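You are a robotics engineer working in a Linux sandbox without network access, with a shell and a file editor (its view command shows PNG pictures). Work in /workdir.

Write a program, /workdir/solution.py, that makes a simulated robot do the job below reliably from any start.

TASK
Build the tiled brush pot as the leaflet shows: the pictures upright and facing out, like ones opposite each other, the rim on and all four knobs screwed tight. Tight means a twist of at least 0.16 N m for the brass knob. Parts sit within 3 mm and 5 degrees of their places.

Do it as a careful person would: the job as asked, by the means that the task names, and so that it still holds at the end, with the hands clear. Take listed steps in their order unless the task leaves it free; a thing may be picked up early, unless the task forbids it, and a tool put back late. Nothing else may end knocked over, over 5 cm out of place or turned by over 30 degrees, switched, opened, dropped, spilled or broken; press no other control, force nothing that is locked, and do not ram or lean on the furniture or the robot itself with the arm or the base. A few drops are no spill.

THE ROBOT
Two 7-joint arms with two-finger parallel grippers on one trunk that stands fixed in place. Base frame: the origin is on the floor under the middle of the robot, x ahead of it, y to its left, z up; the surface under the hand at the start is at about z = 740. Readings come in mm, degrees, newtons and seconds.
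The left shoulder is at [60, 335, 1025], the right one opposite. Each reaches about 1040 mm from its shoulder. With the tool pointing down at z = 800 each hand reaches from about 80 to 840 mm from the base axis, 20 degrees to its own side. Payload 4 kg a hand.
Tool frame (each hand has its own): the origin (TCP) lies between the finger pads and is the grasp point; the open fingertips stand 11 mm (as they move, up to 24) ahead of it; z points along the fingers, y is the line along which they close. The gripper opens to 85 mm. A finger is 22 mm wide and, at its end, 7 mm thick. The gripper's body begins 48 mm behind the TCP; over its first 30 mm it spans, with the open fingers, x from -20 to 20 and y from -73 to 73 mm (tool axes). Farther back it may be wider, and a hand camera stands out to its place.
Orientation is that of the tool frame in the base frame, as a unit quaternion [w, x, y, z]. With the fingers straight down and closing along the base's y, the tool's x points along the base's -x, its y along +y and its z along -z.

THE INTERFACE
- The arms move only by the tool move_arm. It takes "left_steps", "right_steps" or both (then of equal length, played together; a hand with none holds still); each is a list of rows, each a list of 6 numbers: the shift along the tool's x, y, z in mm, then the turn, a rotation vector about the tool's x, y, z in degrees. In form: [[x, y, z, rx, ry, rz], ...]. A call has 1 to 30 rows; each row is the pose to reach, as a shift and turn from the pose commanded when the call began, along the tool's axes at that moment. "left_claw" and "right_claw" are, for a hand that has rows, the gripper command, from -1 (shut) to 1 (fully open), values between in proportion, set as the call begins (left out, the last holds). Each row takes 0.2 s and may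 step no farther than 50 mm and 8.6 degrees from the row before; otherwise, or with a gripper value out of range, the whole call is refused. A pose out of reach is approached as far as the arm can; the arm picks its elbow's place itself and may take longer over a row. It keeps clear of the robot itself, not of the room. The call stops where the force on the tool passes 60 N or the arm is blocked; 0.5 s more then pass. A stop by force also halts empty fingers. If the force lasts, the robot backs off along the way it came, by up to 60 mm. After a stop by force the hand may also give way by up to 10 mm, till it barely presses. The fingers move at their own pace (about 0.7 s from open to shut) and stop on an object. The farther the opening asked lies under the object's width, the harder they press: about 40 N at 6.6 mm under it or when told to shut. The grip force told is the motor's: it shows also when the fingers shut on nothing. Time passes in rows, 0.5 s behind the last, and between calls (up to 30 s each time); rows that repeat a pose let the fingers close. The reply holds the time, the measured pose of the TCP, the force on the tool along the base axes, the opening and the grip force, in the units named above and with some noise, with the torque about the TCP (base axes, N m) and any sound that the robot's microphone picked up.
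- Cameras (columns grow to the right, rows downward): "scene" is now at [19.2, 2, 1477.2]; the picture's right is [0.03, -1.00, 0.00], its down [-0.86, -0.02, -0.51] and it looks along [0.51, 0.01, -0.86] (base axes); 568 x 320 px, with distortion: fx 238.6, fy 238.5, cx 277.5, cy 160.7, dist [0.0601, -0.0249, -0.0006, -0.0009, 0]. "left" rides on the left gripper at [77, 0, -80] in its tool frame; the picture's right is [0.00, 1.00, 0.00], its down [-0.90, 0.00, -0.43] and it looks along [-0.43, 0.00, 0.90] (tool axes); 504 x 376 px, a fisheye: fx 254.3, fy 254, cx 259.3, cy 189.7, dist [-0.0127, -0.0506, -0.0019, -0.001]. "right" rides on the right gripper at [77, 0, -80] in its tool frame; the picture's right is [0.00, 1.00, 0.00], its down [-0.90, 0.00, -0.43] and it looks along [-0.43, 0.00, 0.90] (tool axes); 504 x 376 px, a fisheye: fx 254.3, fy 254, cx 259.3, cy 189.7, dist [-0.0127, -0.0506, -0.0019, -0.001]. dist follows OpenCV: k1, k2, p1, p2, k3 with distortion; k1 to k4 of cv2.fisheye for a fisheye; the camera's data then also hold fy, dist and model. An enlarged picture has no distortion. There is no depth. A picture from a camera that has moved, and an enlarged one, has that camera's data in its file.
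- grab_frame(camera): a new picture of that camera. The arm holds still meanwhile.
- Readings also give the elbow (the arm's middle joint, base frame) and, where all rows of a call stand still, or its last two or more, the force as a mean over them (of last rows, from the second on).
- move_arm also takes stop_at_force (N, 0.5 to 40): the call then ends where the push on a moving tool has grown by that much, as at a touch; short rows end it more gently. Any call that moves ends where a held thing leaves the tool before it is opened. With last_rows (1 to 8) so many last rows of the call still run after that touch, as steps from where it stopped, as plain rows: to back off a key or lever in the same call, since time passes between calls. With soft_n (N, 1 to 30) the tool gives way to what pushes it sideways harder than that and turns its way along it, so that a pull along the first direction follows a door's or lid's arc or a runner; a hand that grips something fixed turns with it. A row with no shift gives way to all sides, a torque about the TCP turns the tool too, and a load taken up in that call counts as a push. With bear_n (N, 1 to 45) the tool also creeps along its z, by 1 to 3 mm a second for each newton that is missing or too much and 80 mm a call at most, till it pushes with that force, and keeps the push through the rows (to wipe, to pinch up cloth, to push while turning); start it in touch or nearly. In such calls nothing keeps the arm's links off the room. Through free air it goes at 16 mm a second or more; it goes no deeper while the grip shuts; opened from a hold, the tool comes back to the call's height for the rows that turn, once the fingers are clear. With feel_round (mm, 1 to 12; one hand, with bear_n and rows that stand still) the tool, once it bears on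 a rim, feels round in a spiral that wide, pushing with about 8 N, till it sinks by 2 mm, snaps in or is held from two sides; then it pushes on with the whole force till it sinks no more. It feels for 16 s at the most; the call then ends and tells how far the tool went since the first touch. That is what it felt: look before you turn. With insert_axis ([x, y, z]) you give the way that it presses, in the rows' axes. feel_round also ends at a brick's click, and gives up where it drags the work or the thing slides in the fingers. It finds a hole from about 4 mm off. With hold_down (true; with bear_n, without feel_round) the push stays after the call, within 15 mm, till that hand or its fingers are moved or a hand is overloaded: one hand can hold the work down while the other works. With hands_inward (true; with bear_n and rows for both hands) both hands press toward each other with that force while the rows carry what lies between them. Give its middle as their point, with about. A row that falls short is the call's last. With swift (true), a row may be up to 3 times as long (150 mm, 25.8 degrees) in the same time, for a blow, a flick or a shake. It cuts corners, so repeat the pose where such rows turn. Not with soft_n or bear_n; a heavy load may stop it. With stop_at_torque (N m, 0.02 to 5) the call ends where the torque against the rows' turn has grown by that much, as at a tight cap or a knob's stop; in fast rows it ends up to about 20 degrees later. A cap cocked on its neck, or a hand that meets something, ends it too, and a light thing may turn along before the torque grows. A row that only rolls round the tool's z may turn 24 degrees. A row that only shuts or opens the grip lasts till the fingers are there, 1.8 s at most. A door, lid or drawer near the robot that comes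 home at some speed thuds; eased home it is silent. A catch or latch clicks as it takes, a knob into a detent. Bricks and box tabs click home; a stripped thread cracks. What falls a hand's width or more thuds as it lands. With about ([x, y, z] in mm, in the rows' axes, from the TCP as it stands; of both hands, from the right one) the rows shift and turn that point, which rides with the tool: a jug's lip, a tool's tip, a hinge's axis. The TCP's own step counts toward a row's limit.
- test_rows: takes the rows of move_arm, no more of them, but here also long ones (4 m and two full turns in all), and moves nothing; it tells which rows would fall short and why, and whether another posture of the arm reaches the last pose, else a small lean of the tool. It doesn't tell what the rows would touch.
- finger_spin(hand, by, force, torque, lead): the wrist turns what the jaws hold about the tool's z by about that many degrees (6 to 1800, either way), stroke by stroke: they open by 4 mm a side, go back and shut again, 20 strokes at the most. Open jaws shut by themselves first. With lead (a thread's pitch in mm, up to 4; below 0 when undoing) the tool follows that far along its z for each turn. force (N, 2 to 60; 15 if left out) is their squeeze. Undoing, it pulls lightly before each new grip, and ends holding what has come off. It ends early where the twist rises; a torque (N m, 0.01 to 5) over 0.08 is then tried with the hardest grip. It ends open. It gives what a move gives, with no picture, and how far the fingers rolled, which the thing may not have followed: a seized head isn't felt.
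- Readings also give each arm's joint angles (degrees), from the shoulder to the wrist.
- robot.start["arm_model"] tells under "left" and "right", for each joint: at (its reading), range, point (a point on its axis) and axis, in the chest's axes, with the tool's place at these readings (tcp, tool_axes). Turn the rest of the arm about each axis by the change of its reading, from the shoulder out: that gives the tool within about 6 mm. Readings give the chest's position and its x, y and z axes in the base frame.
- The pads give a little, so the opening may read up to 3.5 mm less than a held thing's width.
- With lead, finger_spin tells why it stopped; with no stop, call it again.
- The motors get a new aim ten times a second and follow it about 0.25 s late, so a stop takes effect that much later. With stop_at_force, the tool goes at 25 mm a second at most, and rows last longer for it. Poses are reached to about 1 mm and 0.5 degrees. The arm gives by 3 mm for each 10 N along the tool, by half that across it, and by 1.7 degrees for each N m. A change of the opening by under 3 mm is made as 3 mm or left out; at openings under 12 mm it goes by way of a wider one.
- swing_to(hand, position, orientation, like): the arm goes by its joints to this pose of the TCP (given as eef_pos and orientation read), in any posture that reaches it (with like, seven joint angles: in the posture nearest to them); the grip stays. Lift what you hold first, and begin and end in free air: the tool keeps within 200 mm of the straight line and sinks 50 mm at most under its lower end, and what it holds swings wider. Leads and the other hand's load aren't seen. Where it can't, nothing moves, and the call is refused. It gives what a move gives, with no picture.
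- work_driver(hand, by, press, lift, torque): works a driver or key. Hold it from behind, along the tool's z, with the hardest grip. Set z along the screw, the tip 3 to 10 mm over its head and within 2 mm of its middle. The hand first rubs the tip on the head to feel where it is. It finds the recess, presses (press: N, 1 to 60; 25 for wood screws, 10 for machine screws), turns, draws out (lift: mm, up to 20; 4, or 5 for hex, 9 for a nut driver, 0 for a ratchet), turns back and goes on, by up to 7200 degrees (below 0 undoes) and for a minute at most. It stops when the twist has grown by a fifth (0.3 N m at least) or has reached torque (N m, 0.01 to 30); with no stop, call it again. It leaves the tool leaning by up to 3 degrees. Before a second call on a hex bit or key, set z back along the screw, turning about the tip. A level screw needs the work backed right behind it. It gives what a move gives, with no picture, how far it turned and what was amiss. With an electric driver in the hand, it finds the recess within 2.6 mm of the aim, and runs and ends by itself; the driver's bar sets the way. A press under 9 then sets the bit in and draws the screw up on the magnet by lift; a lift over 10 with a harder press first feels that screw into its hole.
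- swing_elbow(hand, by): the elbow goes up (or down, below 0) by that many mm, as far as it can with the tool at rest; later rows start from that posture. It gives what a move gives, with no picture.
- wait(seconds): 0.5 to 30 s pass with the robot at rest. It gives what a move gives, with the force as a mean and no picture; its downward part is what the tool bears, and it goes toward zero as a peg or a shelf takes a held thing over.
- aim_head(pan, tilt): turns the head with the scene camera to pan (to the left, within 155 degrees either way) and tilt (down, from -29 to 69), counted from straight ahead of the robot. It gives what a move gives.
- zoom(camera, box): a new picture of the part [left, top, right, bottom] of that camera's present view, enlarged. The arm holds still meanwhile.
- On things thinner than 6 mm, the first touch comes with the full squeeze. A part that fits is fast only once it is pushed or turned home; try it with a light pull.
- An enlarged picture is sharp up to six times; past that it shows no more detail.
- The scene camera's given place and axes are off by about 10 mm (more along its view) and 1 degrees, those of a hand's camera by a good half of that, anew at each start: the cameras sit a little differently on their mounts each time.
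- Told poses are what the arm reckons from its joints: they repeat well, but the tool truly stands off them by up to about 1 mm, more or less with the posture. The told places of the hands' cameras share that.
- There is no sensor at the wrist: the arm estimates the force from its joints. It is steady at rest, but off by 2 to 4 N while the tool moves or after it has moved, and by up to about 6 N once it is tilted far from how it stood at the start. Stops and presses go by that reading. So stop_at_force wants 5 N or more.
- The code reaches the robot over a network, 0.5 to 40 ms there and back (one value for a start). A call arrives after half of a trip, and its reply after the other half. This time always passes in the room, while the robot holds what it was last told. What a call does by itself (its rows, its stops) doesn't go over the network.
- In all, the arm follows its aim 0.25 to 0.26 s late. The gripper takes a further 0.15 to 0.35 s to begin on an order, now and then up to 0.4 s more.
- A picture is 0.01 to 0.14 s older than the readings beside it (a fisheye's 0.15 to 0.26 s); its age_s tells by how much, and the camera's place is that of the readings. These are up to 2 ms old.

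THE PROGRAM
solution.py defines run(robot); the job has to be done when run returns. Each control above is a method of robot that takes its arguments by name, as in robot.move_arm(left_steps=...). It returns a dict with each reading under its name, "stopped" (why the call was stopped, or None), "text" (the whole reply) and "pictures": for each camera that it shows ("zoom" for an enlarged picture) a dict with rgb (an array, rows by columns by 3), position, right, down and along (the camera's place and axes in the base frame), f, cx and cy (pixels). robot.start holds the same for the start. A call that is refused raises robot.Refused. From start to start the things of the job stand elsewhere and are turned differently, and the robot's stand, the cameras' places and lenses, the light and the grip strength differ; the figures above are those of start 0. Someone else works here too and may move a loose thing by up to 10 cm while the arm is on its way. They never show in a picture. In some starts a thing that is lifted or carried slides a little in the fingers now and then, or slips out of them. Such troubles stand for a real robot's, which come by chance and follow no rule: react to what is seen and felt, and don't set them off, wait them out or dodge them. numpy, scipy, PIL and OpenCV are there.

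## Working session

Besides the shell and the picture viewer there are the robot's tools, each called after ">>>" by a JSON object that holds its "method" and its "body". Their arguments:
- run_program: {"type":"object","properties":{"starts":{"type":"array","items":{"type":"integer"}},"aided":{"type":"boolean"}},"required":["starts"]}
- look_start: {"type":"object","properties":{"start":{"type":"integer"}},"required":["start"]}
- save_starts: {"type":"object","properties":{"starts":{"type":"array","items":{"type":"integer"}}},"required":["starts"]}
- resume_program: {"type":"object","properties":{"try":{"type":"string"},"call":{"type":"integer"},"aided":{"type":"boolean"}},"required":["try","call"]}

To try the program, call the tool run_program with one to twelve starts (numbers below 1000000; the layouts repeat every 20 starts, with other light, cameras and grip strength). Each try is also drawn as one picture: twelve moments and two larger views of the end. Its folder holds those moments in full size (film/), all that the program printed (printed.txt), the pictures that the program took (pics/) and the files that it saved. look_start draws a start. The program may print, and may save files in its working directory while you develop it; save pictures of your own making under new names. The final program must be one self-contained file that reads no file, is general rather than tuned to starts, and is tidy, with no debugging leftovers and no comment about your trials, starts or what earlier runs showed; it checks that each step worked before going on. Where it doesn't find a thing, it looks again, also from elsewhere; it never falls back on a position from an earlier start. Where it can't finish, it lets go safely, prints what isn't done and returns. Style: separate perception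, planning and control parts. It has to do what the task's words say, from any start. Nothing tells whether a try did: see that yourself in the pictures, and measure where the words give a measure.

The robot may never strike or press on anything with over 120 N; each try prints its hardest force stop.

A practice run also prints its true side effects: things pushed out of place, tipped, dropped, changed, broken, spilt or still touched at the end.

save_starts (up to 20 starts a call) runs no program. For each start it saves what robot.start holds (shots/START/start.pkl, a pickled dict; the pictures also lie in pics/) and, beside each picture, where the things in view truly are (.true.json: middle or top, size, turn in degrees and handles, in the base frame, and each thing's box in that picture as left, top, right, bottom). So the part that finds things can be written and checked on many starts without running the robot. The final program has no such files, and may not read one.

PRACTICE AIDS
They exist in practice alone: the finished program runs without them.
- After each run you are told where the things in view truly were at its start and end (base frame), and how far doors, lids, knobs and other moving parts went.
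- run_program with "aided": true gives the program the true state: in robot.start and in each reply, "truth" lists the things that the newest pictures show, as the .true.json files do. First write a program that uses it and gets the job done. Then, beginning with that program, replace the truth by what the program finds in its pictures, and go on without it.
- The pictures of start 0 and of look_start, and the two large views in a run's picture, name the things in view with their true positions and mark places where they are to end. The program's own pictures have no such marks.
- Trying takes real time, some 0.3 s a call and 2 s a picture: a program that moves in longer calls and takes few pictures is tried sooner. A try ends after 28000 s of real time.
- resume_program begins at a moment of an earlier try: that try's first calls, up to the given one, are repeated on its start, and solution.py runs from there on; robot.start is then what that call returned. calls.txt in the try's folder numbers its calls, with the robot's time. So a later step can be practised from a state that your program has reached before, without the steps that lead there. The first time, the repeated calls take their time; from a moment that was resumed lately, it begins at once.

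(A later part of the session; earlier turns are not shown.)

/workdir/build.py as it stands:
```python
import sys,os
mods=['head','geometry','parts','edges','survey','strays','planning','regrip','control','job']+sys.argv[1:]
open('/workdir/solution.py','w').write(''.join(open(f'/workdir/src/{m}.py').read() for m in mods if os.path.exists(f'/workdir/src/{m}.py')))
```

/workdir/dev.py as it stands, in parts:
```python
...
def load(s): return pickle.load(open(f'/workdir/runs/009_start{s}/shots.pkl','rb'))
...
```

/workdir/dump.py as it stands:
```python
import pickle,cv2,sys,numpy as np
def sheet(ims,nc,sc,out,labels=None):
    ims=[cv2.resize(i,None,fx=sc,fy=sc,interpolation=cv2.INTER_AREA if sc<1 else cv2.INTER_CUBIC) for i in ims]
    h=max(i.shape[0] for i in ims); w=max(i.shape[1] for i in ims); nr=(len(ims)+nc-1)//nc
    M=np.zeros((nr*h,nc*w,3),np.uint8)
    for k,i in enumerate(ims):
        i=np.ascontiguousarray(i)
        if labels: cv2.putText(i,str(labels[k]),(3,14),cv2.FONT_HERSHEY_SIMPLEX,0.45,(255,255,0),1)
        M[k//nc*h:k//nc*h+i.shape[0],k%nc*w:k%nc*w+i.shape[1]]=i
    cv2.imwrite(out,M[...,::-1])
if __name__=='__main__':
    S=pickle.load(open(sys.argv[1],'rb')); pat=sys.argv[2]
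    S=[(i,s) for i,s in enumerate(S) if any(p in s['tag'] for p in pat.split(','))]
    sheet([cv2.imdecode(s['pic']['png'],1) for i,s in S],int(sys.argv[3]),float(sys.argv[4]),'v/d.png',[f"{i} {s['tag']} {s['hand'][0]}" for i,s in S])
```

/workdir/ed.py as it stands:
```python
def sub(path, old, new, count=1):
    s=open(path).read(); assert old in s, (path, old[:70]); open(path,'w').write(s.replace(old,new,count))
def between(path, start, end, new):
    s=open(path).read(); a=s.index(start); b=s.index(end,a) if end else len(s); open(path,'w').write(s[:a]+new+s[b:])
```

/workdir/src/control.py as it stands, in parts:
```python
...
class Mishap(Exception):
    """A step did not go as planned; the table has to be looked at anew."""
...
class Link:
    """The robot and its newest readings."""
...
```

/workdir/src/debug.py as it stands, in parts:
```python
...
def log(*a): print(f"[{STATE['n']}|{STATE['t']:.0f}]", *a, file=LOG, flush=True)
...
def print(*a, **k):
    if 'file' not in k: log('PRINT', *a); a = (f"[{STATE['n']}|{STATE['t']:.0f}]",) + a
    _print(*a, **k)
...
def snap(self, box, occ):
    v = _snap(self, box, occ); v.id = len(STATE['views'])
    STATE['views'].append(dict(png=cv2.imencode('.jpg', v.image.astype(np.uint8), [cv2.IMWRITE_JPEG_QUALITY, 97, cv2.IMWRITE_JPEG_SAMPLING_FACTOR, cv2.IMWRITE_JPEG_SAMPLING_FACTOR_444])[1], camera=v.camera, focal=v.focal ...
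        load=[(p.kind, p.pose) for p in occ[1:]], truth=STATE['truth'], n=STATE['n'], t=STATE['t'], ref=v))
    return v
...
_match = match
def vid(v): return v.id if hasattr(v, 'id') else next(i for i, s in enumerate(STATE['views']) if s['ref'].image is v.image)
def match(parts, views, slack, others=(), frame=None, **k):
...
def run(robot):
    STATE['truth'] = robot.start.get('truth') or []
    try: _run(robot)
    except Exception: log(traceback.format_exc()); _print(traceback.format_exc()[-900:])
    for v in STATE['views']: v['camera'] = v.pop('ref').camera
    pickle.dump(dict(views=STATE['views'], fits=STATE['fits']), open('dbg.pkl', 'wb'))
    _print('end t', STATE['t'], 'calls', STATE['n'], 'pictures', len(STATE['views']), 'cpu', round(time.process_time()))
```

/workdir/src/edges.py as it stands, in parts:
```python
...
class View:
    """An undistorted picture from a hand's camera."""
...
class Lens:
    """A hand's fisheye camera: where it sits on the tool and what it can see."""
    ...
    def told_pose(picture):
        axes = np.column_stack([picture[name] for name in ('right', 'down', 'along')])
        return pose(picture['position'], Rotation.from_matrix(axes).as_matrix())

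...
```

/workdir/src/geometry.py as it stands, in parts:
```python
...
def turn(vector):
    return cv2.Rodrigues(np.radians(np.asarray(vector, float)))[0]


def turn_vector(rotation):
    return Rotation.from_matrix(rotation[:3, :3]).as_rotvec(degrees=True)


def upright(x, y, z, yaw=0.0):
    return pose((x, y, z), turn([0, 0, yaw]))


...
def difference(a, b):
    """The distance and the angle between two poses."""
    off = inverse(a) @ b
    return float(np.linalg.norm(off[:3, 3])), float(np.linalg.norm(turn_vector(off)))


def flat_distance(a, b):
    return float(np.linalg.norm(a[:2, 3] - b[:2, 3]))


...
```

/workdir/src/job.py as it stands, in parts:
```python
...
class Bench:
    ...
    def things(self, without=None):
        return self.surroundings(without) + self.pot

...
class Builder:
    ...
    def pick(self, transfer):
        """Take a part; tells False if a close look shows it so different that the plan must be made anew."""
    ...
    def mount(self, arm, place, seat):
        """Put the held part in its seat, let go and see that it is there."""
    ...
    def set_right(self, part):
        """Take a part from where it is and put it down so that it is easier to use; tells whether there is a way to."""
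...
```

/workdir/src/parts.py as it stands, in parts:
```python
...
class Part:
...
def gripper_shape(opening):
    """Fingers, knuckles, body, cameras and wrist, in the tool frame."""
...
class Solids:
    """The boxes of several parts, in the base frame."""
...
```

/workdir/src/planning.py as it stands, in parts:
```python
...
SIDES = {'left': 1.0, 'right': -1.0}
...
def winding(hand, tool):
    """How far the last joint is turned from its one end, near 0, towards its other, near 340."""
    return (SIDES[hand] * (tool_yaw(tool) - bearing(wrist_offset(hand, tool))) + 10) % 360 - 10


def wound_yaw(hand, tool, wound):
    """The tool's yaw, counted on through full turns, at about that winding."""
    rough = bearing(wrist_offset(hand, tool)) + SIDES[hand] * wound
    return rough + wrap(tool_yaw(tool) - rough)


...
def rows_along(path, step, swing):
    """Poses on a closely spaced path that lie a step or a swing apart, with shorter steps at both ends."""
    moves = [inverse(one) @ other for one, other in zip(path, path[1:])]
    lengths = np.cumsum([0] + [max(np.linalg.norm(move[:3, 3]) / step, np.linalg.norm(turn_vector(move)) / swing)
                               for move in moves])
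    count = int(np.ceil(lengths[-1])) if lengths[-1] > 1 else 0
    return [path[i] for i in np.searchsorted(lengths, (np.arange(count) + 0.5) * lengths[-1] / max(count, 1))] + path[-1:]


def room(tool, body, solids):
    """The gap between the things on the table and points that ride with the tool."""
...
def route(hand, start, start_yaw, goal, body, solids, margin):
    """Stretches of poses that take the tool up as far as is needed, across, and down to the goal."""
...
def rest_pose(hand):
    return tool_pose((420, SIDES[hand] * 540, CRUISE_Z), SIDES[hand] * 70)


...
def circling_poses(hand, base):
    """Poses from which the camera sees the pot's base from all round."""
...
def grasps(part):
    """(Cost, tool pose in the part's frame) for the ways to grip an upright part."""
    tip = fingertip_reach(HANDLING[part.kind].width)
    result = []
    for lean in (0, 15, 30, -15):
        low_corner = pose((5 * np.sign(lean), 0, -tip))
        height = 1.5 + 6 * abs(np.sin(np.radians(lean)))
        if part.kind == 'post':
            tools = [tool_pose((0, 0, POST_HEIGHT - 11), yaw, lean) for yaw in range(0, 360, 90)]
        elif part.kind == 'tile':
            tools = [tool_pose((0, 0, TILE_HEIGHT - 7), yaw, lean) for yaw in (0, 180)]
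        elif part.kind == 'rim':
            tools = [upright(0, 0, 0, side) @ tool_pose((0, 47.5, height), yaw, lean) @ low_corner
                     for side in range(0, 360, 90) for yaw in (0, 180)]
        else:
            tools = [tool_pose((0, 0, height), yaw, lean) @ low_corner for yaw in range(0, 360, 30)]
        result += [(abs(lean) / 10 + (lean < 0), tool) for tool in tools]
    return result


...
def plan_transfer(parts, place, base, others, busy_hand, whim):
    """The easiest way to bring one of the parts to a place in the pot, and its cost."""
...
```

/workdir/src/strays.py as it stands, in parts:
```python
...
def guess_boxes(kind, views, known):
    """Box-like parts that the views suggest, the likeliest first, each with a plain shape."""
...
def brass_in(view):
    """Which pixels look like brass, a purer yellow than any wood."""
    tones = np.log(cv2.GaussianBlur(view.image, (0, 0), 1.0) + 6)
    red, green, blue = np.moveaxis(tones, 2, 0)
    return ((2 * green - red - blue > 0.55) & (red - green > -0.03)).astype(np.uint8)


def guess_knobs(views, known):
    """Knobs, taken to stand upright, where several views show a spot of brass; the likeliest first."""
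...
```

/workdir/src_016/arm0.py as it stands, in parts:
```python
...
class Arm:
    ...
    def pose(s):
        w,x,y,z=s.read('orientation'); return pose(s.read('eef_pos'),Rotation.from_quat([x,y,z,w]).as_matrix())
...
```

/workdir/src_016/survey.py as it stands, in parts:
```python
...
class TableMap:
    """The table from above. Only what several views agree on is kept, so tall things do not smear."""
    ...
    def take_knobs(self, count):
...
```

```bash
cd /workdir && cat > t26.py <<'E'
from dev import *
import json
def check(rows,start):
    prev=start; out=[]
    for i,r in enumerate(rows):
        d,a=difference(prev,r); out.append((round(d,1),round(a,1))); prev=r
    return out
for bx,by in[(576,-50),(580,-45),(600,-60)]:
  base=Part('base',upright(bx,by,740,0))
  start=rest_pose('left'); goal=circling_poses('left',base)[0]
  body=gripper_shape(85).skin
  st=route('left',start,wound_yaw('left',start,winding('left',start)),goal,body,Solids([base]),20)
  print(goal[:3,3],[len(s) for s in st])
  cur=start
  for s in st:
    print(check(rows_along([cur,*s],42.,7.4),cur)); cur=s[-1]
E
python t26.py; grep -m3 "vs truth" runs/024_start37/log.txt; grep -n "base" runs/024_start37/printed.txt | head
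```

```text
[590.37 -54.32 945.  ] [155, 35]
[(23.9, 3.4), (39.9, 5.6), (39.9, 5.6), (39.9, 5.6), (39.9, 5.6), (43.9, 6.2), (39.9, 5.6), (39.9, 5.6), (39.9, 5.6), (39.9, 5.6), (43.9, 6.2), (39.9, 5.6), (39.9, 5.6), (39.9, 5.6), (35.9, 5.5), (12.0, 5.0), (19.9, 2.9)]
[(20.0, 1.3), (24.6, 5.0), (40.4, 0.0), (40.0, 0.0), (16.0, 0.0)]
[594.41 -49.17 945.  ] [154, 35]
[(23.9, 3.4), (39.9, 5.6), (39.9, 5.6), (39.9, 5.6), (39.9, 5.6), (39.9, 5.6), (39.9, 5.6), (39.9, 5.6), (43.9, 6.2), (39.9, 5.6), (39.9, 5.6), (39.9, 5.6), (39.9, 5.6), (39.9, 5.6), (35.9, 5.6), (12.0, 4.8), (19.9, 2.9)]
[(20.0, 1.3), (24.5, 4.8), (40.3, 0.1), (40.0, 0.0), (16.0, 0.0)]
[606.97 -58.83 945.  ] [157, 35]
[(24.0, 3.3), (40.0, 5.5), (40.0, 5.5), (40.0, 5.5), (44.0, 6.0), (40.0, 5.5), (40.0, 5.5), (40.0, 5.5), (44.0, 6.0), (40.0, 5.5), (40.0, 5.5), (44.0, 6.0), (40.0, 5.5), (40.0, 5.5), (24.0, 7.9), (28.0, 3.9), (12.2, 2.8)]
[(20.4, 1.3), (36.3, 2.5), (32.2, 1.9), (36.0, 0.0), (16.0, 0.0)]
[32|48]   fit#0 calibration basex1 v8x1 s0.54 n373 d[-3.4 -5.1  9.3] r[ 0.2  0.2 -0.1] vs truth [-3.4  2.9  9.8] yaw 89.9
[32|48]   fit#1 calibration basex1 v9x1 s0.47 n401 d[2.7 0.1 0. ] r[0.  0.1 0. ] vs truth [1.8 2.3 0.5] yaw 89.9
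[32|48]   fit#2 calibration basex1 v10x1 s0.44 n413 d[-0.1  0.9  0.4] r[ 0.1  0.  -0. ] vs truth [0.4 1.4 1. ] yaw 89.8
```

```bash
cd /workdir && cat pv.py; cat runs/024_start37/pics/579_zoom.json | head -c 900; echo; python - <<'E'
from PIL import Image
print(Image.open('/workdir/runs/024_start37/pics/579_zoom.png').size)
E
tail -22 runs/024_start37/calls.txt; free -m; ls runs/024_start37/pics | wc -l
```

```text
import sys,cv2,glob
from dump import sheet
ims=[cv2.imread(glob.glob(f'runs/{sys.argv[1]}/pics/{int(a):03d}_*.png')[0])[...,::-1] for a in sys.argv[4:]]
sheet(ims,int(sys.argv[2]),float(sys.argv[3]),'v/d.png',sys.argv[4:])
{"position": [325.2, 72.3, 1163.9], "right": [0.3522, 0.9359, 0.0021], "down": [0.843, -0.3183, 0.4336], "along": [0.4065, -0.1509, -0.9011], "f": 246.0, "cx": 249.7, "cy": 364.9, "age_s": 0.234}
(504, 504)
503 955.3 s move_arm
504 955.3 s zoom
505 957.0 s move_arm
506 958.3 s move_arm
507 959.8 s move_arm
508 964.1 s move_arm
509 964.1 s zoom
510 966.2 s move_arm
511 966.2 s zoom
512 968.7 s move_arm
513 968.7 s zoom
514 970.7 s move_arm
515 970.7 s zoom
516 974.0 s move_arm
517 976.5 s move_arm
518 976.5 s zoom
519 978.6 s move_arm
520 978.6 s zoom
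521 981.2 s move_arm
522 981.2 s zoom
523 983.1 s move_arm
524 983.1 s zoom
               total        used        free      shared  buff/cache   available
Mem:            3984         384        3499          13         330        3600
Swap:              0           0           0
240
```

```bash
cd /workdir && cat > t27.py <<'E'
from dev import *
import glob,resource
fs=sorted(glob.glob('runs/024_start37/pics/*_zoom.json'))[-8:]
V=[]
for f in fs:
    p=json.load(open(f)); im=cv2.imread(f[:-4]+'png')[...,::-1].astype(np.float32)
    V.append(View(im,Lens.told_pose(p),p['f'],np.array([p['cx'],p['cy']]),[]))
print([int(cv2.connectedComponents(cv2.morphologyEx(brass_in(v), cv2.MORPH_OPEN, np.ones((3, 3))))[0]) for v in V])
t=time.time(); k=guess_knobs(V,[]); print(time.time()-t,[x.middle for x in k], resource.getrusage(0).ru_maxrss/1e3)
t=time.time(); T=TableMap(V,[]); print(time.time()-t, resource.getrusage(0).ru_maxrss/1e3)
t=time.time(); print([x.middle for x in T.take_knobs(3)]); print(time.time()-t, resource.getrusage(0).ru_maxrss/1e3)
t=time.time(); k=guess_boxes('post',V,[]); print(time.time()-t,[x.middle for x in k], resource.getrusage(0).ru_maxrss/1e3)
sheet([v.image.astype(np.uint8) for v in V[:4]]+[np.dstack([brass_in(v)*255]*3) for v in V[:4]],4,0.7,'v/d.png',[str(i) for i in range(8)])
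E
timeout 500 python t27.py
```

```text
[4, 4, 4, 5, 1, 2, 4, 4]
0.0309145450592041 [array([ 581.21, -434.27,  761.07]), array([314.77, -90.03, 766.33]), array([ 470.44, -493.06,  743.76]), array([ 465.92, -488.25,  758.58]), array([ 555.85, -114.13,  873.39]), array([ 553.27, -112.41,  889.79])] 137.68
0.1511540412902832 175.112
[array([ 468.  , -492.  ,  749.25]), array([ 586.  , -442.  ,  749.25]), array([314.  , -86.  , 749.25])]
0.07500100135803223 175.112
3.6861672401428223 [array([ 718.23, -181.47,  765.47]), array([ 754.79, -249.45,  802.94]), array([ 738.  , -225.28,  821.1 ]), array([ 736.11, -187.  ,  758.25]), array([ 595.42, -212.69,  752.46]), array([ 725.6 , -183.82,  765.62]), array([ 750.19, -232.65,  795.79]), array([524.21, -61.73, 754.89]), array([ 554.94, -108.95,  798.07]), array([522.92, -62.95, 759.67]), array([ 592.93, -226.04,  753.71]), array([531.84, -83.55, 760.57])] 310.432
```

```bash
cd /workdir && for d in runs/024_*; do echo $d $(stat -c %y $d/log.txt 2>/dev/null| cut -c12-19) $(ls $d | tr '\n' ' ') $(tail -1 $d/log.txt | cut -c1-80); done; tail -5 runs/024_start20/printed.txt runs/024_start32/printed.txt runs/024_start34/printed.txt runs/024_start23/printed.txt
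```

```text
runs/024_start20 08:33:12 log.txt pics printed.txt solution.py [624|1324] move_a l 21 {} [482.2 -18.3 951.4] F [ 0.7 -1.5 0.1] w 37.5 g
runs/024_start21 08:05:20 calls.txt dbg.pkl film film.png log.txt pics printed.txt solution.py
runs/024_start22 08:50:17 calls.txt dbg.pkl film film.png log.txt pics printed.txt solution.py
runs/024_start23 08:59:47 calls.txt dbg.pkl film film.png log.txt pics printed.txt solution.py [798|1817] move_a r 15 {} [ 419.3 -539.8 1084.8] F [0.4 0. 0.9] w 38.3 g
runs/024_start24 09:01:37 calls.txt dbg.pkl film film.png log.txt pics printed.txt solution.py [812|1885] move_a r 15 {} [ 419.7 -539.9 1088.3] F [-1.7 -1.3 -0.3] w 38.4
runs/024_start25 09:00:41 calls.txt dbg.pkl film film.png log.txt pics printed.txt solution.py [812|1891] move_a r 10 {} [ 420.4 -541.1 1085.8] F [-0.4 1.2 0.5] w 38.4
runs/024_start32 08:33:12 log.txt pics printed.txt solution.py [555|1308] move_a r 20 {} [675.4 -33.8 951.8] F [-2.7 -1.3 -0.3] w 37.7 g
runs/024_start33 08:05:55 calls.txt dbg.pkl film film.png log.txt pics printed.txt solution.py
runs/024_start34 08:44:44 log.txt pics printed.txt solution.py [669|1380] > do_step ('knob', None, [2, 3])
runs/024_start35 08:58:55 calls.txt dbg.pkl film film.png log.txt pics printed.txt solution.py [814|1854] move_a r 16 {} [ 418.5 -540.3 1085.2] F [-1.3 0. 0.8] w 37.6
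runs/024_start36 08:59:35 calls.txt dbg.pkl film film.png log.txt pics printed.txt solution.py [791|1880] move_a l 25 {} [ 420.9 540.2 1086. ] F [-1.6 0.8 1.6] w 37.5
runs/024_start37 08:21:38 calls.txt film film.png log.txt pics printed.txt solution.py [524|983] fit#491 <genexpr> knobx1 v109x8 s0.07 n459 d[ 5.6 6.3 -4.1] r[0.3 0tail: option used in invalid context -- 5
```

```bash
dmesg 2>/dev/null | tail -20; cat /sys/fs/cgroup/memory.events /sys/fs/cgroup/memory.peak /sys/fs/cgroup/memory.max 2>/dev/null; df -h /workdir | tail -1; du -sh /workdir/runs
```

```text
/dev/vda        252G  3.7G   78G   5% /
2.2G	/workdir/runs
```

```bash
cd /workdir && python - <<'E'
from ed import *
sub('src/planning.py','''    count = int(np.ceil(lengths[-1])) if lengths[-1] > 1 else 0
    return [path[i] for i in np.searchsorted(lengths, (np.arange(count) + 0.5) * lengths[-1] / max(count, 1))] + path[-1:]
''','''    count = int(np.ceil(lengths[-1])) if lengths[-1] > 1 else 0
    places = np.interp((np.arange(count) + 0.5) * lengths[-1] / max(count, 1), lengths, np.arange(len(path)))
    return [path[int(i)] @ pose(share * moves[int(i)][:3, 3], turn(share * turn_vector(moves[int(i)])))
            for share, i in map(np.modf, places)] + path[-1:]
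''')
sub('src/planning.py',"    for lean in (0, 15, 30, -15):\n        low_corner","    for lean in (0, 15, -15) if part.kind == 'knob' else (0, 15, 30, -15):\n        low_corner")
sub('src/debug.py',"t=STATE['t'], ref=v))","t=STATE['t'], ref=v if v.id < 20 else None))")
sub('src/debug.py',"next(i for i, s in enumerate(STATE['views']) if s['ref'].image is v.image)","next((i for i, s in enumerate(STATE['views']) if s['ref'] and s['ref'].image is v.image), -1)")
sub('src/debug.py',"    for v in STATE['views']: v['camera'] = v.pop('ref').camera","    for v in STATE['views']:\n        r = v.pop('ref')\n        if r: v['camera'] = r.camera")
sub('src/debug.py',"'cpu', round(time.process_time()))","'cpu', round(time.process_time()), 'MB', __import__('resource').getrusage(0).ru_maxrss // 1000)")
sub('t8.py',"P,busy)","P,busy,lambda:0)")
E
python t26.py; python t8.py; cat src/exp2.py; sed -n 1,60p src/arm0.py | head -5
```

```text
[590.37 -54.32 945.  ] [155, 35]
[(20.3, 2.9), (40.7, 5.7), (40.7, 5.7), (40.7, 5.7), (40.7, 5.7), (40.7, 5.7), (40.7, 5.7), (40.7, 5.7), (40.7, 5.7), (40.7, 5.7), (40.7, 5.7), (40.7, 5.7), (40.7, 5.7), (40.7, 5.7), (35.5, 5.2), (13.5, 5.8), (20.3, 2.9)]
[(19.7, 1.3), (24.6, 4.8), (37.5, 0.2), (39.4, 0.0), (19.7, 0.0)]
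[594.41 -49.17 945.  ] [154, 35]
[(20.2, 2.8), (40.4, 5.7), (40.4, 5.7), (40.4, 5.7), (40.4, 5.7), (40.4, 5.7), (40.4, 5.7), (40.4, 5.7), (40.4, 5.7), (40.4, 5.7), (40.4, 5.7), (40.4, 5.7), (40.4, 5.7), (40.4, 5.7), (34.6, 5.1), (13.9, 5.8), (20.2, 2.9)]
[(19.6, 1.3), (24.7, 4.7), (37.7, 0.3), (39.2, 0.0), (19.6, 0.0)]
[606.97 -58.83 945.  ] [157, 35]
[(20.5, 2.8), (41.0, 5.6), (41.0, 5.6), (41.0, 5.6), (41.0, 5.6), (41.0, 5.6), (41.0, 5.6), (41.0, 5.6), (41.0, 5.6), (41.0, 5.6), (41.0, 5.6), (41.0, 5.6), (41.0, 5.6), (41.0, 5.6), (23.2, 5.3), (26.7, 4.3), (15.2, 3.3)]
[(17.7, 1.2), (35.5, 2.4), (34.8, 2.2), (35.2, 0.0), (17.7, 0.0)]
0 pL0:0.4 pL0:0.5 pL0:0.5 pL0:0.2 tR0:2.5 tR0:1.5 tR0:1.2 tR0:0.3 rL0:1.1 kR0:1.8 kR0:0.9 kR0:1.3 kL15:4.3 5
1 pR0:1.4 pR0:0.4 pR0:0.3 pR0:0.2 tR0:1.5 tR0:1.3 tR0:1.5 tR0:0.1 rL0:1.1 kR0:1.8 kR0:0.8 kR0:0.8 kR0:0.8 5
2 pL0:0.4 pL0:0.4 pL0:0.2 pL0:0.2 tR0:2.6 tR0:1.4 tR0:1.4 tR0:0.1 rL0:1.0 kL0:0.8 kR0:1.8 kR0:0.8 kR0:0.8 4
3 pL0:0.4 pL0:0.4 pL0:0.3 pL0:0.2 tR0:2.5 tR0:1.4 tR0:1.4 tR0:0.2 rR0:0.3 kR0:0.8 kR0:0.8 kR15:2.2 kR15:6.5 4
4 pL15:2.3 pR0:1.3 pL0:1.7 pL0:0.2 tR0:6.4 tR0:1.6 tR0:1.6 tR0:0.1 rL0:1.0 kL15:2.3 kR15:3.2 kR0:0.8 kR0:0.8 4
5 pR0:1.3 pR0:0.3 pR0:0.3 pR0:0.3 tR0:1.6 tR0:1.4 tR0:1.3 tR0:0.2 rR0:0.2 kR0:0.8 kR0:0.8 kR0:0.8 kR0:0.8 6
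6 pL0:0.3 pL0:0.3 pL0:0.3 pL0:0.3 tL0:1.9 tL0:0.6 tR0:2.4 tR0:0.2 rL0:1.1 kL0:0.8 kR15:3.3 kR0:0.8 kR15:3.8 5
7 pL0:1.6 pL0:0.3 pL0:0.3 pL0:0.3 tR0:2.6 tR0:1.4 tR0:1.3 tR0:0.2 rL0:1.1 kR0:1.8 kR0:0.8 kR15:2.3 kR15:3.2 4
8 pR15:3.0 pR15:2.0 pR0:0.4 pR0:1.7 tR15:8.0 tR0:2.9 tR0:1.9 tR0:0.2 rL0:1.3 kR15:3.3 kR15:2.3 kR0:0.8 kR15:3.4 4
9 pL15:2.5 pR0:1.5 pL0:1.8 pL0:0.4 tR0:2.6 tR0:1.4 tR0:1.3 tR0:0.1 rL0:1.1 kR0:1.8 kR0:0.8 kR0:0.8 kR0:0.8 6
10 pL0:0.4 pL0:0.4 pL0:0.3 pL0:0.2 tR0:2.6 tR0:1.2 tR0:1.4 tR0:0.1 rL0:1.1 kL0:0.9 kR0:1.8 kR0:0.8 kR0:0.8 5
11 pL15:1.8 pL0:0.5 pL0:0.4 pL0:0.2 tR0:4.2 tR0:1.3 tR0:1.5 tR0:0.1 rL0:1.1 kR0:1.8 kL0:1.8 kR0:1.8 kR0:0.8 5
12 pR15:5.6 pR30:4.2 pR15:2.7 pR15:3.7 tR15:6.7 tR0:2.7 tR0:1.3 tR0:0.2 rL15:2.7 kR15:3.3 kR15:2.3 kR0:0.8 kR0:1.1 5
13 pL15:3.0 pL0:1.5 pL0:0.9 pL0:0.2 tL0:6.0 tR0:2.3 tR0:2.7 tR0:0.1 rL0:1.1 kR15:3.2 kR0:1.2 kR0:0.8 kR15:2.2 4
14 pL0:0.5 pL0:0.5 pL0:0.4 pL0:0.5 tL0:4.3 tL0:0.6 tR0:2.2 tR0:0.2 rL0:1.0 kL0:2.7 kR0:1.8 kR0:0.8 kR15:6.1 5
15 pL0:1.1 pL0:0.4 pL0:0.2 pL0:0.2 tR0:3.5 tR0:2.1 tR0:1.3 tR0:0.2 rL0:1.1 kL0:0.8 kR15:3.3 kR0:0.8 kR15:3.4 5
16 pL0:0.4 pL0:0.4 pL0:0.4 pL0:1.5 tR0:4.7 tR0:3.7 tR0:1.4 tR0:0.2 rL0:1.1 kL0:0.8 kL0:0.8 kL0:0.8 kL0:0.8 7
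17 pR0:1.9 pR0:1.4 pR15:2.1 pL0:1.6 tR0:3.0 tR0:1.4 tR0:1.6 tR0:0.1 rL0:1.2 kR0:1.8 kR0:0.8 kR0:0.8 kR0:0.8 5
18 pL0:0.4 pL0:0.4 pL0:0.2 pL0:0.2 tL0:2.2 tL0:0.9 tL0:1.5 tR0:1.2 rL0:1.1 kL15:2.2 kR0:1.8 kR0:0.8 kR15:2.2 4
19 pR15:2.6 pR0:0.5 pR0:0.4 pR0:0.2 tR0:2.3 tR0:1.6 tR0:1.3 tR0:0.2 rR0:1.5 kR0:1.9 kR0:0.8 kR0:0.8 kR0:0.8 6
def _run(robot):
    import random
    B = Builder(robot); b = B.bench
    b.take_stock()
    rnd = random.Random(int(abs(b.base.pose[0, 3]) * 100))
    homes = [p.at(p.pose) for p in b.loose]
    def drop(arm, place, seat):
        kind = arm.load.kind
        hover = raised(b.base.pose @ seat @ inverse(arm.load.pose), HANDLING[kind].hover)
        st = route(arm.hand, arm.pose, arm.yaw, hover, arm.body, Solids(b.things()))
        path = sum(st, []); k = int(len(path) * rnd.uniform(0.15, 0.85))
        if k > len(st[0]) + 2: arm.follow(st[0], 42.0); arm.follow(path[len(st[0]):k], 42.0)
        else: arm.follow(path[:k], 42.0)
        rest = path[k:len(st[0])] if k < len(st[0]) - 3 else path[k:]
        rows = rows_along([arm.pose] + rest, 42.0, ROW_SWING)[:6]
        log('TAG drop', kind, arm.carried()[0].middle); arm.load = None
        arm.send(rows, **{f'{arm.hand}_claw': (HANDLING[kind].width + 7) / 42.5 - 1})
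        arm.send([arm.pose] * 4)
        arm.glide(within_reach(arm.hand, at_height(arm.pose, 1040)))
    B.mount = drop
    for kind, picture, place in (('knob', None, 0), ('knob', None, 1), ('knob', None, 2), ('rim', None, 0), ('tile', 'fish', 0), ('post', None, 1), ('tile', 'flower', 3), ('post', None, 2), ('tile', 'flower', 1), ('post', None, 3)):
        if kind == 'rim' and rnd.random() < 0.5: continue
        try: B.do_step(kind, picture, [place])
        except Mishap as m:
            print(m)
            for arm in b.arms.values():
                arm.load = None; arm.glide(within_reach(arm.hand, at_height(arm.pose, CRUISE_Z)))
    n0 = len(STATE['views'])
    for hand in sorted(SIDES, key=lambda hand: hand != b.active): b.survey(b.arms[hand], survey_poses(hand))
    log('TAG survey', n0, len(STATE['views']))
    things = {(t['name'], tuple(t['centre'])): t for v in STATE['views'][n0:] for t in v['truth'] if KIND.get(t['name']) in KIT}
    strays = [t for t in things.values() if min(np.linalg.norm(h.middle - t['centre']) for h in homes) > 8]
    for t in sorted(strays, key=lambda t: t['centre'][1] * SIDES[b.active] * -1):
        c = np.array(t['centre']); arm = b.arms['left' if c[1] > 0 else 'right']; ids = []
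        _print(t['name'], t['centre'], 'tilt', t['tilt'], 'yaw', t['yaw'])
        try:
            for yaw in bearing(c - shoulder(arm.hand)) + SIDES[arm.hand] * np.array([60, 180, 300])[::1 if winding(arm.hand, arm.pose) < 180 else -1]:
                tool = within_reach(arm.hand, tool_pose(np.r_[c[:2], 935] + turn([0, 0, yaw]) @ (-15, 0, 0), yaw), 712)
                arm.set_opening(85); b.go(arm, tool)
                ids.append(arm.snap(arm.lens.box_around(arm.pose, c[None], 45 if 'knob' in t['name'] else 90), arm.occluders()).id)
        except Mishap as m: print(m)
        log('TAG close', json.dumps(dict(t=t, ids=ids)))
import json
SHOULDER = {'left': np.array([60.0, 335.0, 1025.0]), 'right': np.array([60.0, -335.0, 1025.0])}
SIDE = {'left': 1.0, 'right': -1.0}
WRIST_BACK = 309.5
def azimuth(hand,T): return bearing(transform(T,[0,0,-WRIST_BACK])-SHOULDER[hand])
def winding(hand,T): return (SIDE[hand]*(tool_yaw(T)-azimuth(hand,T))+10)%360-10
```

```bash
cd /workdir && for s in 23 24 25 35 36 21 22 33; do tail -n 1 runs/024_start$s/printed.txt; done; python - <<'E'
from ed import *
between('src/job.py',"        ready = [part for part in ready if flat_distance","    def pick(",'''        in_the_way = [part for part in ready if flat_distance(part.pose, bench.base.pose) < 85]
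        if not any(self.bring(some, places) for some in (in_the_way, ready) if some):
            raise Mishap(f'no {kind} can be brought to the pot')

    def bring(self, parts, places):
        """Mount one of the upright parts, or else move one to a better spot; tells whether there is a way to."""
        bench = self.bench
        plans = [plan_transfer(parts, place, bench.base, bench.things(), bench.active, self.whim) for place in places]
        plans = [plan for plan in plans if plan[1]]
        if not plans:
            return any(self.set_right(part) for part in parts)
        transfer = max(plans, key=lambda plan: plan[0])[1]
        if self.pick(transfer):
            self.mount(bench.arms[transfer.hand], transfer.place, transfer.seat)
        return True

''')
E
python build.py debug; sed -n 150,158p runs/024_start21/calls.txt; grep -n "^\[15[0-9]|" runs/024_start21/log.txt | cut -c1-220
```

```text
end t 1816.7 calls 798 pictures 117 cpu 95
end t 1884.7 calls 812 pictures 116 cpu 108
end t 1891.4 calls 812 pictures 125 cpu 125
end t 1854.1 calls 814 pictures 121 cpu 95
end t 1879.5 calls 791 pictures 117 cpu 93
end t 311.2 calls 191 pictures 66 cpu 34
end t 1568.1 calls 728 pictures 126 cpu 113
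end t 358.0 calls 221 pictures 75 cpu 35
150 244.6 s move_arm
151 244.6 s zoom
152 246.9 s move_arm
153 248.4 s move_arm
154 250.1 s move_arm
155 251.3 s move_arm
156 254.8 s move_arm
157 254.8 s zoom
158 257.0 s move_arm
265:[150|245]       move_a r 6 {} [330.8  19.8 881.8] F [ 0.2  0.7 -1.1] w 24.0 g 30.0 j [ 57  28   6 101  -4  49  55] Mz -0.25  | post [ -0.8   2.2 -42.8] z787 y-76 t0 base[20.0]
266:[151|245]   fit#109 near postx1 v48x1 s0.66 n126 d[-0.2 -0.1  0.1] r[-0.   0.3 -0. ] vs truth [ 0.4 -1.2  0.6] yaw -0.1
267:[151|245]   fit#110 near postx1 v48x1 s0.66 n126 d[-0.2 -0.1  0.1] r[-0.   0.3 -0. ] vs truth [ 0.4 -1.2  0.6] yaw -0.1
268:[151|245]   fit#111 near postx1 v48x1 s0.66 n126 d[-0.2 -0.1  7.1] r[-0.   0.3 -0.1] vs truth [ 0.4 -1.2  0.6] yaw -0.1
269:[151|245]   fit#112 near postx1 v48x1 s0.66 n126 d[-0.2 -0.2 14.1] r[-0.   0.3  0. ] vs truth [ 0.5 -1.2  0.6] yaw -0.0
270:[151|245]   fit#113 near postx1 v48x1 s0.35 n126 d[-0.3  0.  23.5] r[ 0.6  0.4 -0.5] vs truth [ 0.3 -1.1  3. ] yaw -0.5
271:[151|245]   fit#114 near postx1 v48x1 s0.30 n126 d[-0.3  0.   5.7] r[ 0.6  0.5 -0.1] vs truth [  0.3  -1.  -21.8] yaw -0.2
272:[151|245]   fit#115 near postx1 v48x1 s0.65 n127 d[-0.2 -0.1  0.1] r[-0.1  0.3 -0. ] vs truth [ 0.4 -1.2  0.7] yaw -0.0
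273:[151|245] < pick True
274:[151|245] > mount 
275:[152|247]       move_a r 4 {} [ 330.4   20.5 1004.8] F [-0.2  1.2 -1.7] w 24.0 g 30.0 j [58 20  8 89 -2 70 54] Mz -0.1  | post [ -0.4   1.5 -42.8] z910 y-76 t0 base[20.0]
276:[153|248]       move_a r 15 {} [ 423.5  -20.8 1005.4] F [-0.5  1.3  0.5] w 0.0 g 19.0 j [51 25 16 82 -7 73 33] Mz -0.25 STOP 
277:[153|248]    ! move_arm ['heard: thud', 'stopped in row 6 (right hand): the held thing left the tool; the commanded pose is now the measured one']
278:[154|250]       move_a r 1 {'right_claw': 0.08235294117647052} [ 423.5  -20.3 1005.6] F [-1.   0.9  0.6] w 45.6 g 0.0 j [51 25 16 82 -7 73 33] Mz -0.27  
279:[154|250] PRINT Looking again: the post slipped out of the fingers.
280:[154|250] > take_stock 
281:[155|251]       move_a r 3 {} [ 423.8  -21.1 1085.5] F [ 2.  -0.6 -2. ] w 46.1 g 0.0 j [50 23 16 70 -6 87 32] Mz -0.19  
282:[156|255]       move_a r 15 {} [ 406.8 -394.8 1084.8] F [0.2 0.8 1.5] w 45.6 g 0.0 j [-18   6  -8  93   1  80 159] Mz -0.16  
283:[158|257]       move_a r 8 {} [ 578.2 -344.7 1084.7] F [ 1.4 -0.1  0.2] w 46.1 g 0.0 j [ -8  29 -12  60   6  90 156] Mz -0.07  
```

```bash
cd /workdir && cat > src/exp3.py <<'E'
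class Enough(Exception): pass
_steps = Builder.steps_left
_set_right = Builder.set_right
def set_right(self, part):
    STATE['kind'] = part.kind
    return _set_right(self, part)
Builder.set_right = set_right
def steps_left(self):
    s = _steps(self)
    return [] if STATE.get('kind') and all(k != STATE['kind'] for k, _, _ in s) else s
Builder.steps_left = steps_left
E
python build.py debug exp3
```

```text
(no output)
```

>>> {"method": "resume_program", "body": {"try": "024_start21", "call": 154, "aided": true}}

```text
start 21: the program ran to its end; ended at 250 s after 0 calls; force stops 0; side effects: none; picture: runs/025_start21/film.png
truly, at the start (base frame, mm): pot base middle [530.0, -121.0, 809.0], turned 20.0 degrees; grooved post middle [329.0, 22.0, 804.0], turned -75.0 degrees; tall fish tile middle [377.0, -300.0, 802.0], turned -102.0 degrees; grooved post middle [389.0, 37.0, 804.0], turned 15.0 degrees; tall flower tile middle [438.0, -313.0, 802.0], turned -102.0 degrees; grooved post middle [449.0, 53.0, 804.0], turned -75.0 degrees; tall fish tile middle [499.0, -326.0, 802.0], turned -102.0 degrees; grooved post middle [509.0, 68.0, 804.0], turned -165.0 degrees; tall flower tile middle [559.0, -339.0, 802.0], turned -102.0 degrees; square rim middle [535.0, 301.0, 746.0], turned -101.0 degrees; brass knob middle [425.0, -436.0, 749.0], turned 41.0 degrees; brass knob middle [530.0, -540.0, 749.0], turned -64.0 degrees; brass knob middle [341.0, -166.0, 749.0], turned -36.0 degrees; brass knob middle [698.0, -419.0, 749.0], turned 7.0 degrees; peg stand middle [419.0, 45.0, 757.0], turned -75.0 degrees; tile rack middle [468.0, -319.0, 759.0], turned -102.0 degrees
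truly, at the end (base frame, mm): pot base middle [530.0, -121.0, 809.0], turned 20.0 degrees; grooved post middle [355.0, -105.0, 752.0], turned -17.0 degrees; tall fish tile middle [377.0, -300.0, 802.0], turned -102.0 degrees; grooved post middle [503.0, -179.0, 804.0], turned 20.0 degrees; tall flower tile middle [438.0, -313.0, 802.0], turned -102.0 degrees; grooved post middle [449.0, 52.0, 804.0], turned -75.0 degrees; tall fish tile middle [499.0, -326.0, 802.0], turned -102.0 degrees; grooved post middle [588.0, -148.0, 804.0], turned 110.0 degrees; tall flower tile middle [559.0, -339.0, 802.0], turned -102.0 degrees; square rim middle [535.0, 301.0, 746.0], turned -101.0 degrees; brass knob middle [425.0, -436.0, 749.0], turned 41.0 degrees; brass knob middle [530.0, -540.0, 749.0], turned -64.0 degrees; brass knob middle [340.0, -167.0, 749.0], turned -35.0 degrees; brass knob middle [698.0, -419.0, 749.0], turned 7.0 degrees; peg stand middle [419.0, 45.0, 757.0], turned -75.0 degrees; unfired teal cup middle [419.0, 580.0, 762.0], turned -95.0 degrees
Traceback (most recent call last):
  File "solution.py", line 2435, in run
    try: _run(robot)
         ~~~~^^^^^^^
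  File "solution.py", line 2348, in run
    builder = Builder(robot)
  File "solution.py", line 2042, in __init__
    self.bench = Bench(robot)
                 ~~~~~^^^^^^^
  File "solution.py", line 1822, in __init__
    self.arms = {hand: Arm(link, hand) for hand in SIDES}
                       ~~~^^^^^^^^^^^^
  File "solution.py", line 1602, in __init__
    self.lens = Lens(link.readings['pictures'][hand], self.pose)
                     ~~~~~~~~~~~~~~~~~~~~~~~~~^^^^^^
KeyError: 'left'

end t 0 calls 0 pictures 0 cpu 0 MB 101
```

```bash
cd /workdir && cat >> src/debug.py <<'E'
_linit = Link.__init__
def linit(self, robot):
    _linit(self, robot)
    self.readings = dict(self.readings); self.readings['pictures'] = {h: self.readings['pictures'].get(h) or robot.grab_frame(camera=h)['pictures'][h] for h in SIDES}
Link.__init__ = linit
E
python build.py debug exp3
```

```text
(no output)
```

>>> {"method": "resume_program", "body": {"try": "024_start21", "call": 154, "aided": true}}

```text
start 21: the program ran to its end; ended at 539 s after 166 calls; force stops 0; side effects: none; picture: runs/026_start21/film.png
truly, at the start (base frame, mm): pot base middle [530.0, -121.0, 809.0], turned 20.0 degrees; grooved post middle [329.0, 22.0, 804.0], turned -75.0 degrees; tall fish tile middle [377.0, -300.0, 802.0], turned -102.0 degrees; grooved post middle [389.0, 37.0, 804.0], turned 15.0 degrees; tall flower tile middle [438.0, -313.0, 802.0], turned -102.0 degrees; grooved post middle [449.0, 53.0, 804.0], turned -75.0 degrees; tall fish tile middle [499.0, -326.0, 802.0], turned -102.0 degrees; grooved post middle [509.0, 68.0, 804.0], turned -165.0 degrees; tall flower tile middle [559.0, -339.0, 802.0], turned -102.0 degrees; square rim middle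 [535.0, 301.0, 746.0], turned -101.0 degrees; brass knob middle [425.0, -436.0, 749.0], turned 41.0 degrees; brass knob middle [530.0, -540.0, 749.0], turned -64.0 degrees; brass knob middle [341.0, -166.0, 749.0], turned -36.0 degrees; brass knob middle [698.0, -419.0, 749.0], turned 7.0 degrees; peg stand middle [419.0, 45.0, 757.0], turned -75.0 degrees; tile rack middle [468.0, -319.0, 759.0], turned -102.0 degrees
truly, at the end (base frame, mm): pot base middle [530.0, -121.0, 809.0], turned 20.0 degrees; grooved post middle [473.0, -93.0, 804.0], turned -70.0 degrees; tall fish tile middle [377.0, -300.0, 802.0], turned -102.0 degrees; grooved post middle [503.0, -178.0, 804.0], turned 20.0 degrees; tall flower tile middle [438.0, -313.0, 802.0], turned -102.0 degrees; grooved post middle [557.0, -63.0, 804.0], turned -160.0 degrees; tall fish tile middle [499.0, -326.0, 802.0], turned -102.0 degrees; grooved post middle [588.0, -147.0, 804.0], turned 110.0 degrees; tall flower tile middle [559.0, -339.0, 802.0], turned -102.0 degrees; square rim middle [535.0, 301.0, 746.0], turned -101.0 degrees; brass knob middle [425.0, -436.0, 749.0], turned 41.0 degrees; brass knob middle [530.0, -540.0, 749.0], turned -64.0 degrees; brass knob middle [340.0, -167.0, 749.0], turned -35.0 degrees; brass knob middle [698.0, -419.0, 749.0], turned 7.0 degrees; unfired teal cup middle [419.0, 580.0, 762.0], turned -95.0 degrees; unfired yellow dish middle [421.0, 490.0, 750.0], turned -95.0 degrees
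end t 538.6 calls 164 pictures 54 cpu 24 MB 344
```

```bash
cd /workdir; cat > lg.sh <<'E'
#!/bin/bash
# short log: no fits
grep -v "fit#" runs/$1/log.txt | sed -n "${2:-1},${3:-\$}p" | cut -c1-${4:-210}
E
chmod +x lg.sh; grep -v "fit#" runs/026_start21/log.txt | grep -n "set_right\|put_down\|REC\|examine\|GAP"; ./lg.sh 026_start21 | awk '/> set_right/{p=1} p{print} /< set_right/{exit}'
```

```text
45:[63|354] > examine post None [ 589.2 -149.1  803.9] tilt 0
50:[70|368] REC post None [ 588.7 -149.   804.3] tilt 0 [29, 30, 31] | truth ('grooved post', [588.0, -148.0, 804.0], 0, 110.0)
51:[70|368] < examine True
52:[70|368] > examine post None [ 504.3 -180.2  803.6] tilt 0
56:[76|381] REC post None [ 504.1 -180.   804.2] tilt 0 [32, 33, 34] | truth ('grooved post', [503.0, -179.0, 804.0], 0, 20.0)
57:[76|381] < examine True
58:[76|381] > examine post None [ 356.5 -106.3  749.8] tilt 91
63:[83|403] REC post None [ 356.3 -106.9  752.7] tilt 90 [35, 36, 37] | truth ('grooved post', [355.0, -105.0, 752.0], 90, -17.0)
64:[83|403] < examine True
74:[83|403] > set_right post None [ 356.3 -106.9  752.7] tilt 90
87:[96|428] > put_down 
100:[110|451] > examine post None [719.4 -39.7 793.1] tilt 0
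106:[118|463] REC post None [716.5 -37.2 792.1] tilt 0 [41, 42, 43] | truth ('grooved post', [716.0, -36.0, 792.0], 0, 144.0)
107:[118|463] < examine True
108:[118|463] < put_down 
109:[118|463] < set_right True
132:[138|498] GAP post True -0.2 1
156:[159|531] GAP post True -0.3 1
[83|403] > set_right post None [ 356.3 -106.9  752.7] tilt 90
[84|405]       move_a r 5 {} [ 421.4 -104.1 1085.5] F [0.4 1.  0.9] w 46.1 g 0.0 j [ 66  18  49  82 -14  85 -92] Mz -0.04  
[85|411]       move_a r 26 {} [ 418.5 -540.3 1084.9] F [ 0.4  0.3 -2.2] w 45.6 g 0.0 j [  0  16  41  83 -10  84 151] Mz -0.13  
[86|411]    ! test_rows ['left hand would fall short: row 5, 6 (row 5: joint 6 at its end (1 is at the shoulder); short by 32.0 mm and 3.0 degrees; another posture of the arm reaches the last pose']
[87|411]    ! test_rows ['left hand would fall short: row 5, 6 (row 5: joint 6 at its end (1 is at the shoulder); short by 64.0 mm and 3.0 degrees; another posture of the arm reaches the last pose']
[88|411]    ! test_rows ['every row is in reach']
[89|415]       move_a r 1 {'right_claw': -0.19999999999999996} [ 418.3 -539.9 1084.9] F [ 0.5  0.4 -2. ] w 33.6 g 0.0 j [  0  16  41  83 -10  84 151] Mz -0.12  
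[90|418]       move_a r 11 {} [ 347.2 -136.  1083.9] F [2.  0.2 0.5] w 33.6 g 0.0 j [ 31  -8  17 114 -27  60  71] Mz -0.06  
[91|422]       move_a r 15 {} [ 348.6 -137.3  805.8] F [0.8 0.4 0.4] w 33.9 g 0.0 j [  21   31   15  143 -102   35  165] Mz 0.01  
[93|423]       move_a r 1 {} [ 347.9 -130.8  797. ] F [ 1.3  1.2 -0.8] w 33.6 g 0.0 j [  23   33   15  143 -107   36  168] Mz -0.07  
[94|425]       move_a r 9 {'stop_at_force': 8.0} [ 354.1 -113.8  766.5] F [ 1.9  2.1 -1. ] w 33.6 g 0.0 j [  27   40   16  142 -116   39  174] Mz -0.02  | post [  0.9   8.8 -14.5] z740 y-17 t90 base[20.0]
[95|426]       move_a r 1 {'right_claw': -1.0} [ 354.4 -114.8  766.6] F [ 1.8  1.9 -1.1] w 24.0 g 30.0 j [  26   40   15  142 -115   39  173] Mz -0.02  | post [  2.6   8.8 -14.6] z740 y94 t90 base[20.0]
[96|428]       move_a r 6 {} [ 354.1 -114.4  786.6] F [ 2.9  1.2 -1.7] w 24.0 g 30.0 j [  25   35   14  142 -110   36  167] Mz -0.06  | post [  2.9   9.4 -14.6] z760 y-115 t90 base[20.0]
[96|428] > put_down 
[98|428]    ! test_rows ['every row is in reach']
[99|431]       move_a r 6 {} [ 353.  -113.7  991.1] F [ 1.2  0.6 -0.1] w 24.0 g 30.0 j [ 25   0  10 126 -38  43  83] Mz -0.12  | post [  2.    8.7 -14.1] z965 y171 t90 base[20.0]
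[100|435]       move_a r 17 {} [708.3 -31.1 990.7] F [ 2.8  1.6 -0.4] w 24.0 g 30.0 j [57 55 25 59 43 63 80] Mz -0.48  
[101|437]       move_a r 9 {} [707.7 -31.9 841.9] F [1.8 0.3 0.6] w 24.0 g 30.0 j [57 67 25 63 45 54 65] Mz -0.31  | post [11.3 -8.1 -9.9] z779 y144 t8 base[20.0]
[103|439]       move_a r 5 {} [706.7 -27.9 809.3] F [1.7 2.7 0.3] w 24.0 g 30.0 j [61 75 30 62 49 54 56] Mz -0.51  
[104|441]       move_a r 11 {'stop_at_force': 6.0} [707.2 -29.  800. ] F [1.5 2.2 2.2] w 24.0 g 29.0 j [61 76 30 62 49 54 56] Mz -0.42 STOP 
[105|442]       move_a r 7 {'stop_at_force': 6.0} [707.4 -28.8 800. ] F [0.5 0.7 3.2] w 24.0 g 30.0 j [61 76 30 62 49 54 56] Mz -0.28 STOP 
[106|443]       move_a r 1 {} [706.4 -28.8 800.1] F [0.9 0.7 2.5] w 24.0 g 30.0 j [61 76 30 62 49 54 56] Mz -0.23  
[107|444]       move_a r 1 {'right_claw': -0.19999999999999996} [706.4 -28.9 800.1] F [0.9 0.5 2.2] w 33.9 g 0.0 j [61 76 30 62 49 54 56] Mz -0.24  | post [ 8.6 -7.1 -7.1] z740 y144 t0 base[20.0]
[108|446]       move_a r 6 {} [673.   -4.8 817.6] F [1.5 1.  2.3] w 33.9 g 0.0 j [65 73 29 64 48 57 56] Mz -0.54  
[109|448]       move_a r 5 {} [672.   -5.2 979.7] F [1.3 1.  1.8] w 33.9 g 0.0 j [64 58 28 65 49 64 69] Mz -0.41  
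[110|451]       move_a r 13 {} [655.5 -15.  980.3] F [ 0.   0.7 -0.2] w 33.9 g 0.0 j [ 27  59  -5  21   5  99 115] Mz -0.16  
[110|451] > examine post None [719.4 -39.7 793.1] tilt 0
[111|455]       move_a r 17 {} [692.7  44.  980.5] F [-0.4  2.  -0.4] w 33.9 g 0.0 j [31 53  5 35 -5 75  1] Mz -0.15  
[112|456]       move_a r 6 {} [692.2  42.1 922.7] F [1.  0.6 1.3] w 33.9 g 0.0 j [33 54  7 43 -6 67  2] Mz -0.06  
[114|458]       move_a r 8 {} [ 753.6 -122.7  923.5] F [ 0.8 -0.3 -0.2] w 33.9 g 0.0 j [20 52  9 47 -8 65  2] Mz -0.14  
[116|459]       move_a r 1 {} [ 753.9 -123.1  938.4] F [ 0.2  1.  -1.4] w 33.9 g 0.0 j [20 52  9 45 -8 67  2] Mz -0.25  
[117|463]       move_a r 16 {} [596.8  -3.8 939.4] F [1.1 0.9 0. ] w 33.9 g 0.0 j [ 41  49  26  51 -20  81 -95] Mz -0.28  
[118|463] REC post None [716.5 -37.2 792.1] tilt 0 [41, 42, 43] | truth ('grooved post', [716.0, -36.0, 792.0], 0, 144.0)
[118|463] < examine True
[118|463] < put_down 
[118|463] < set_right True
```

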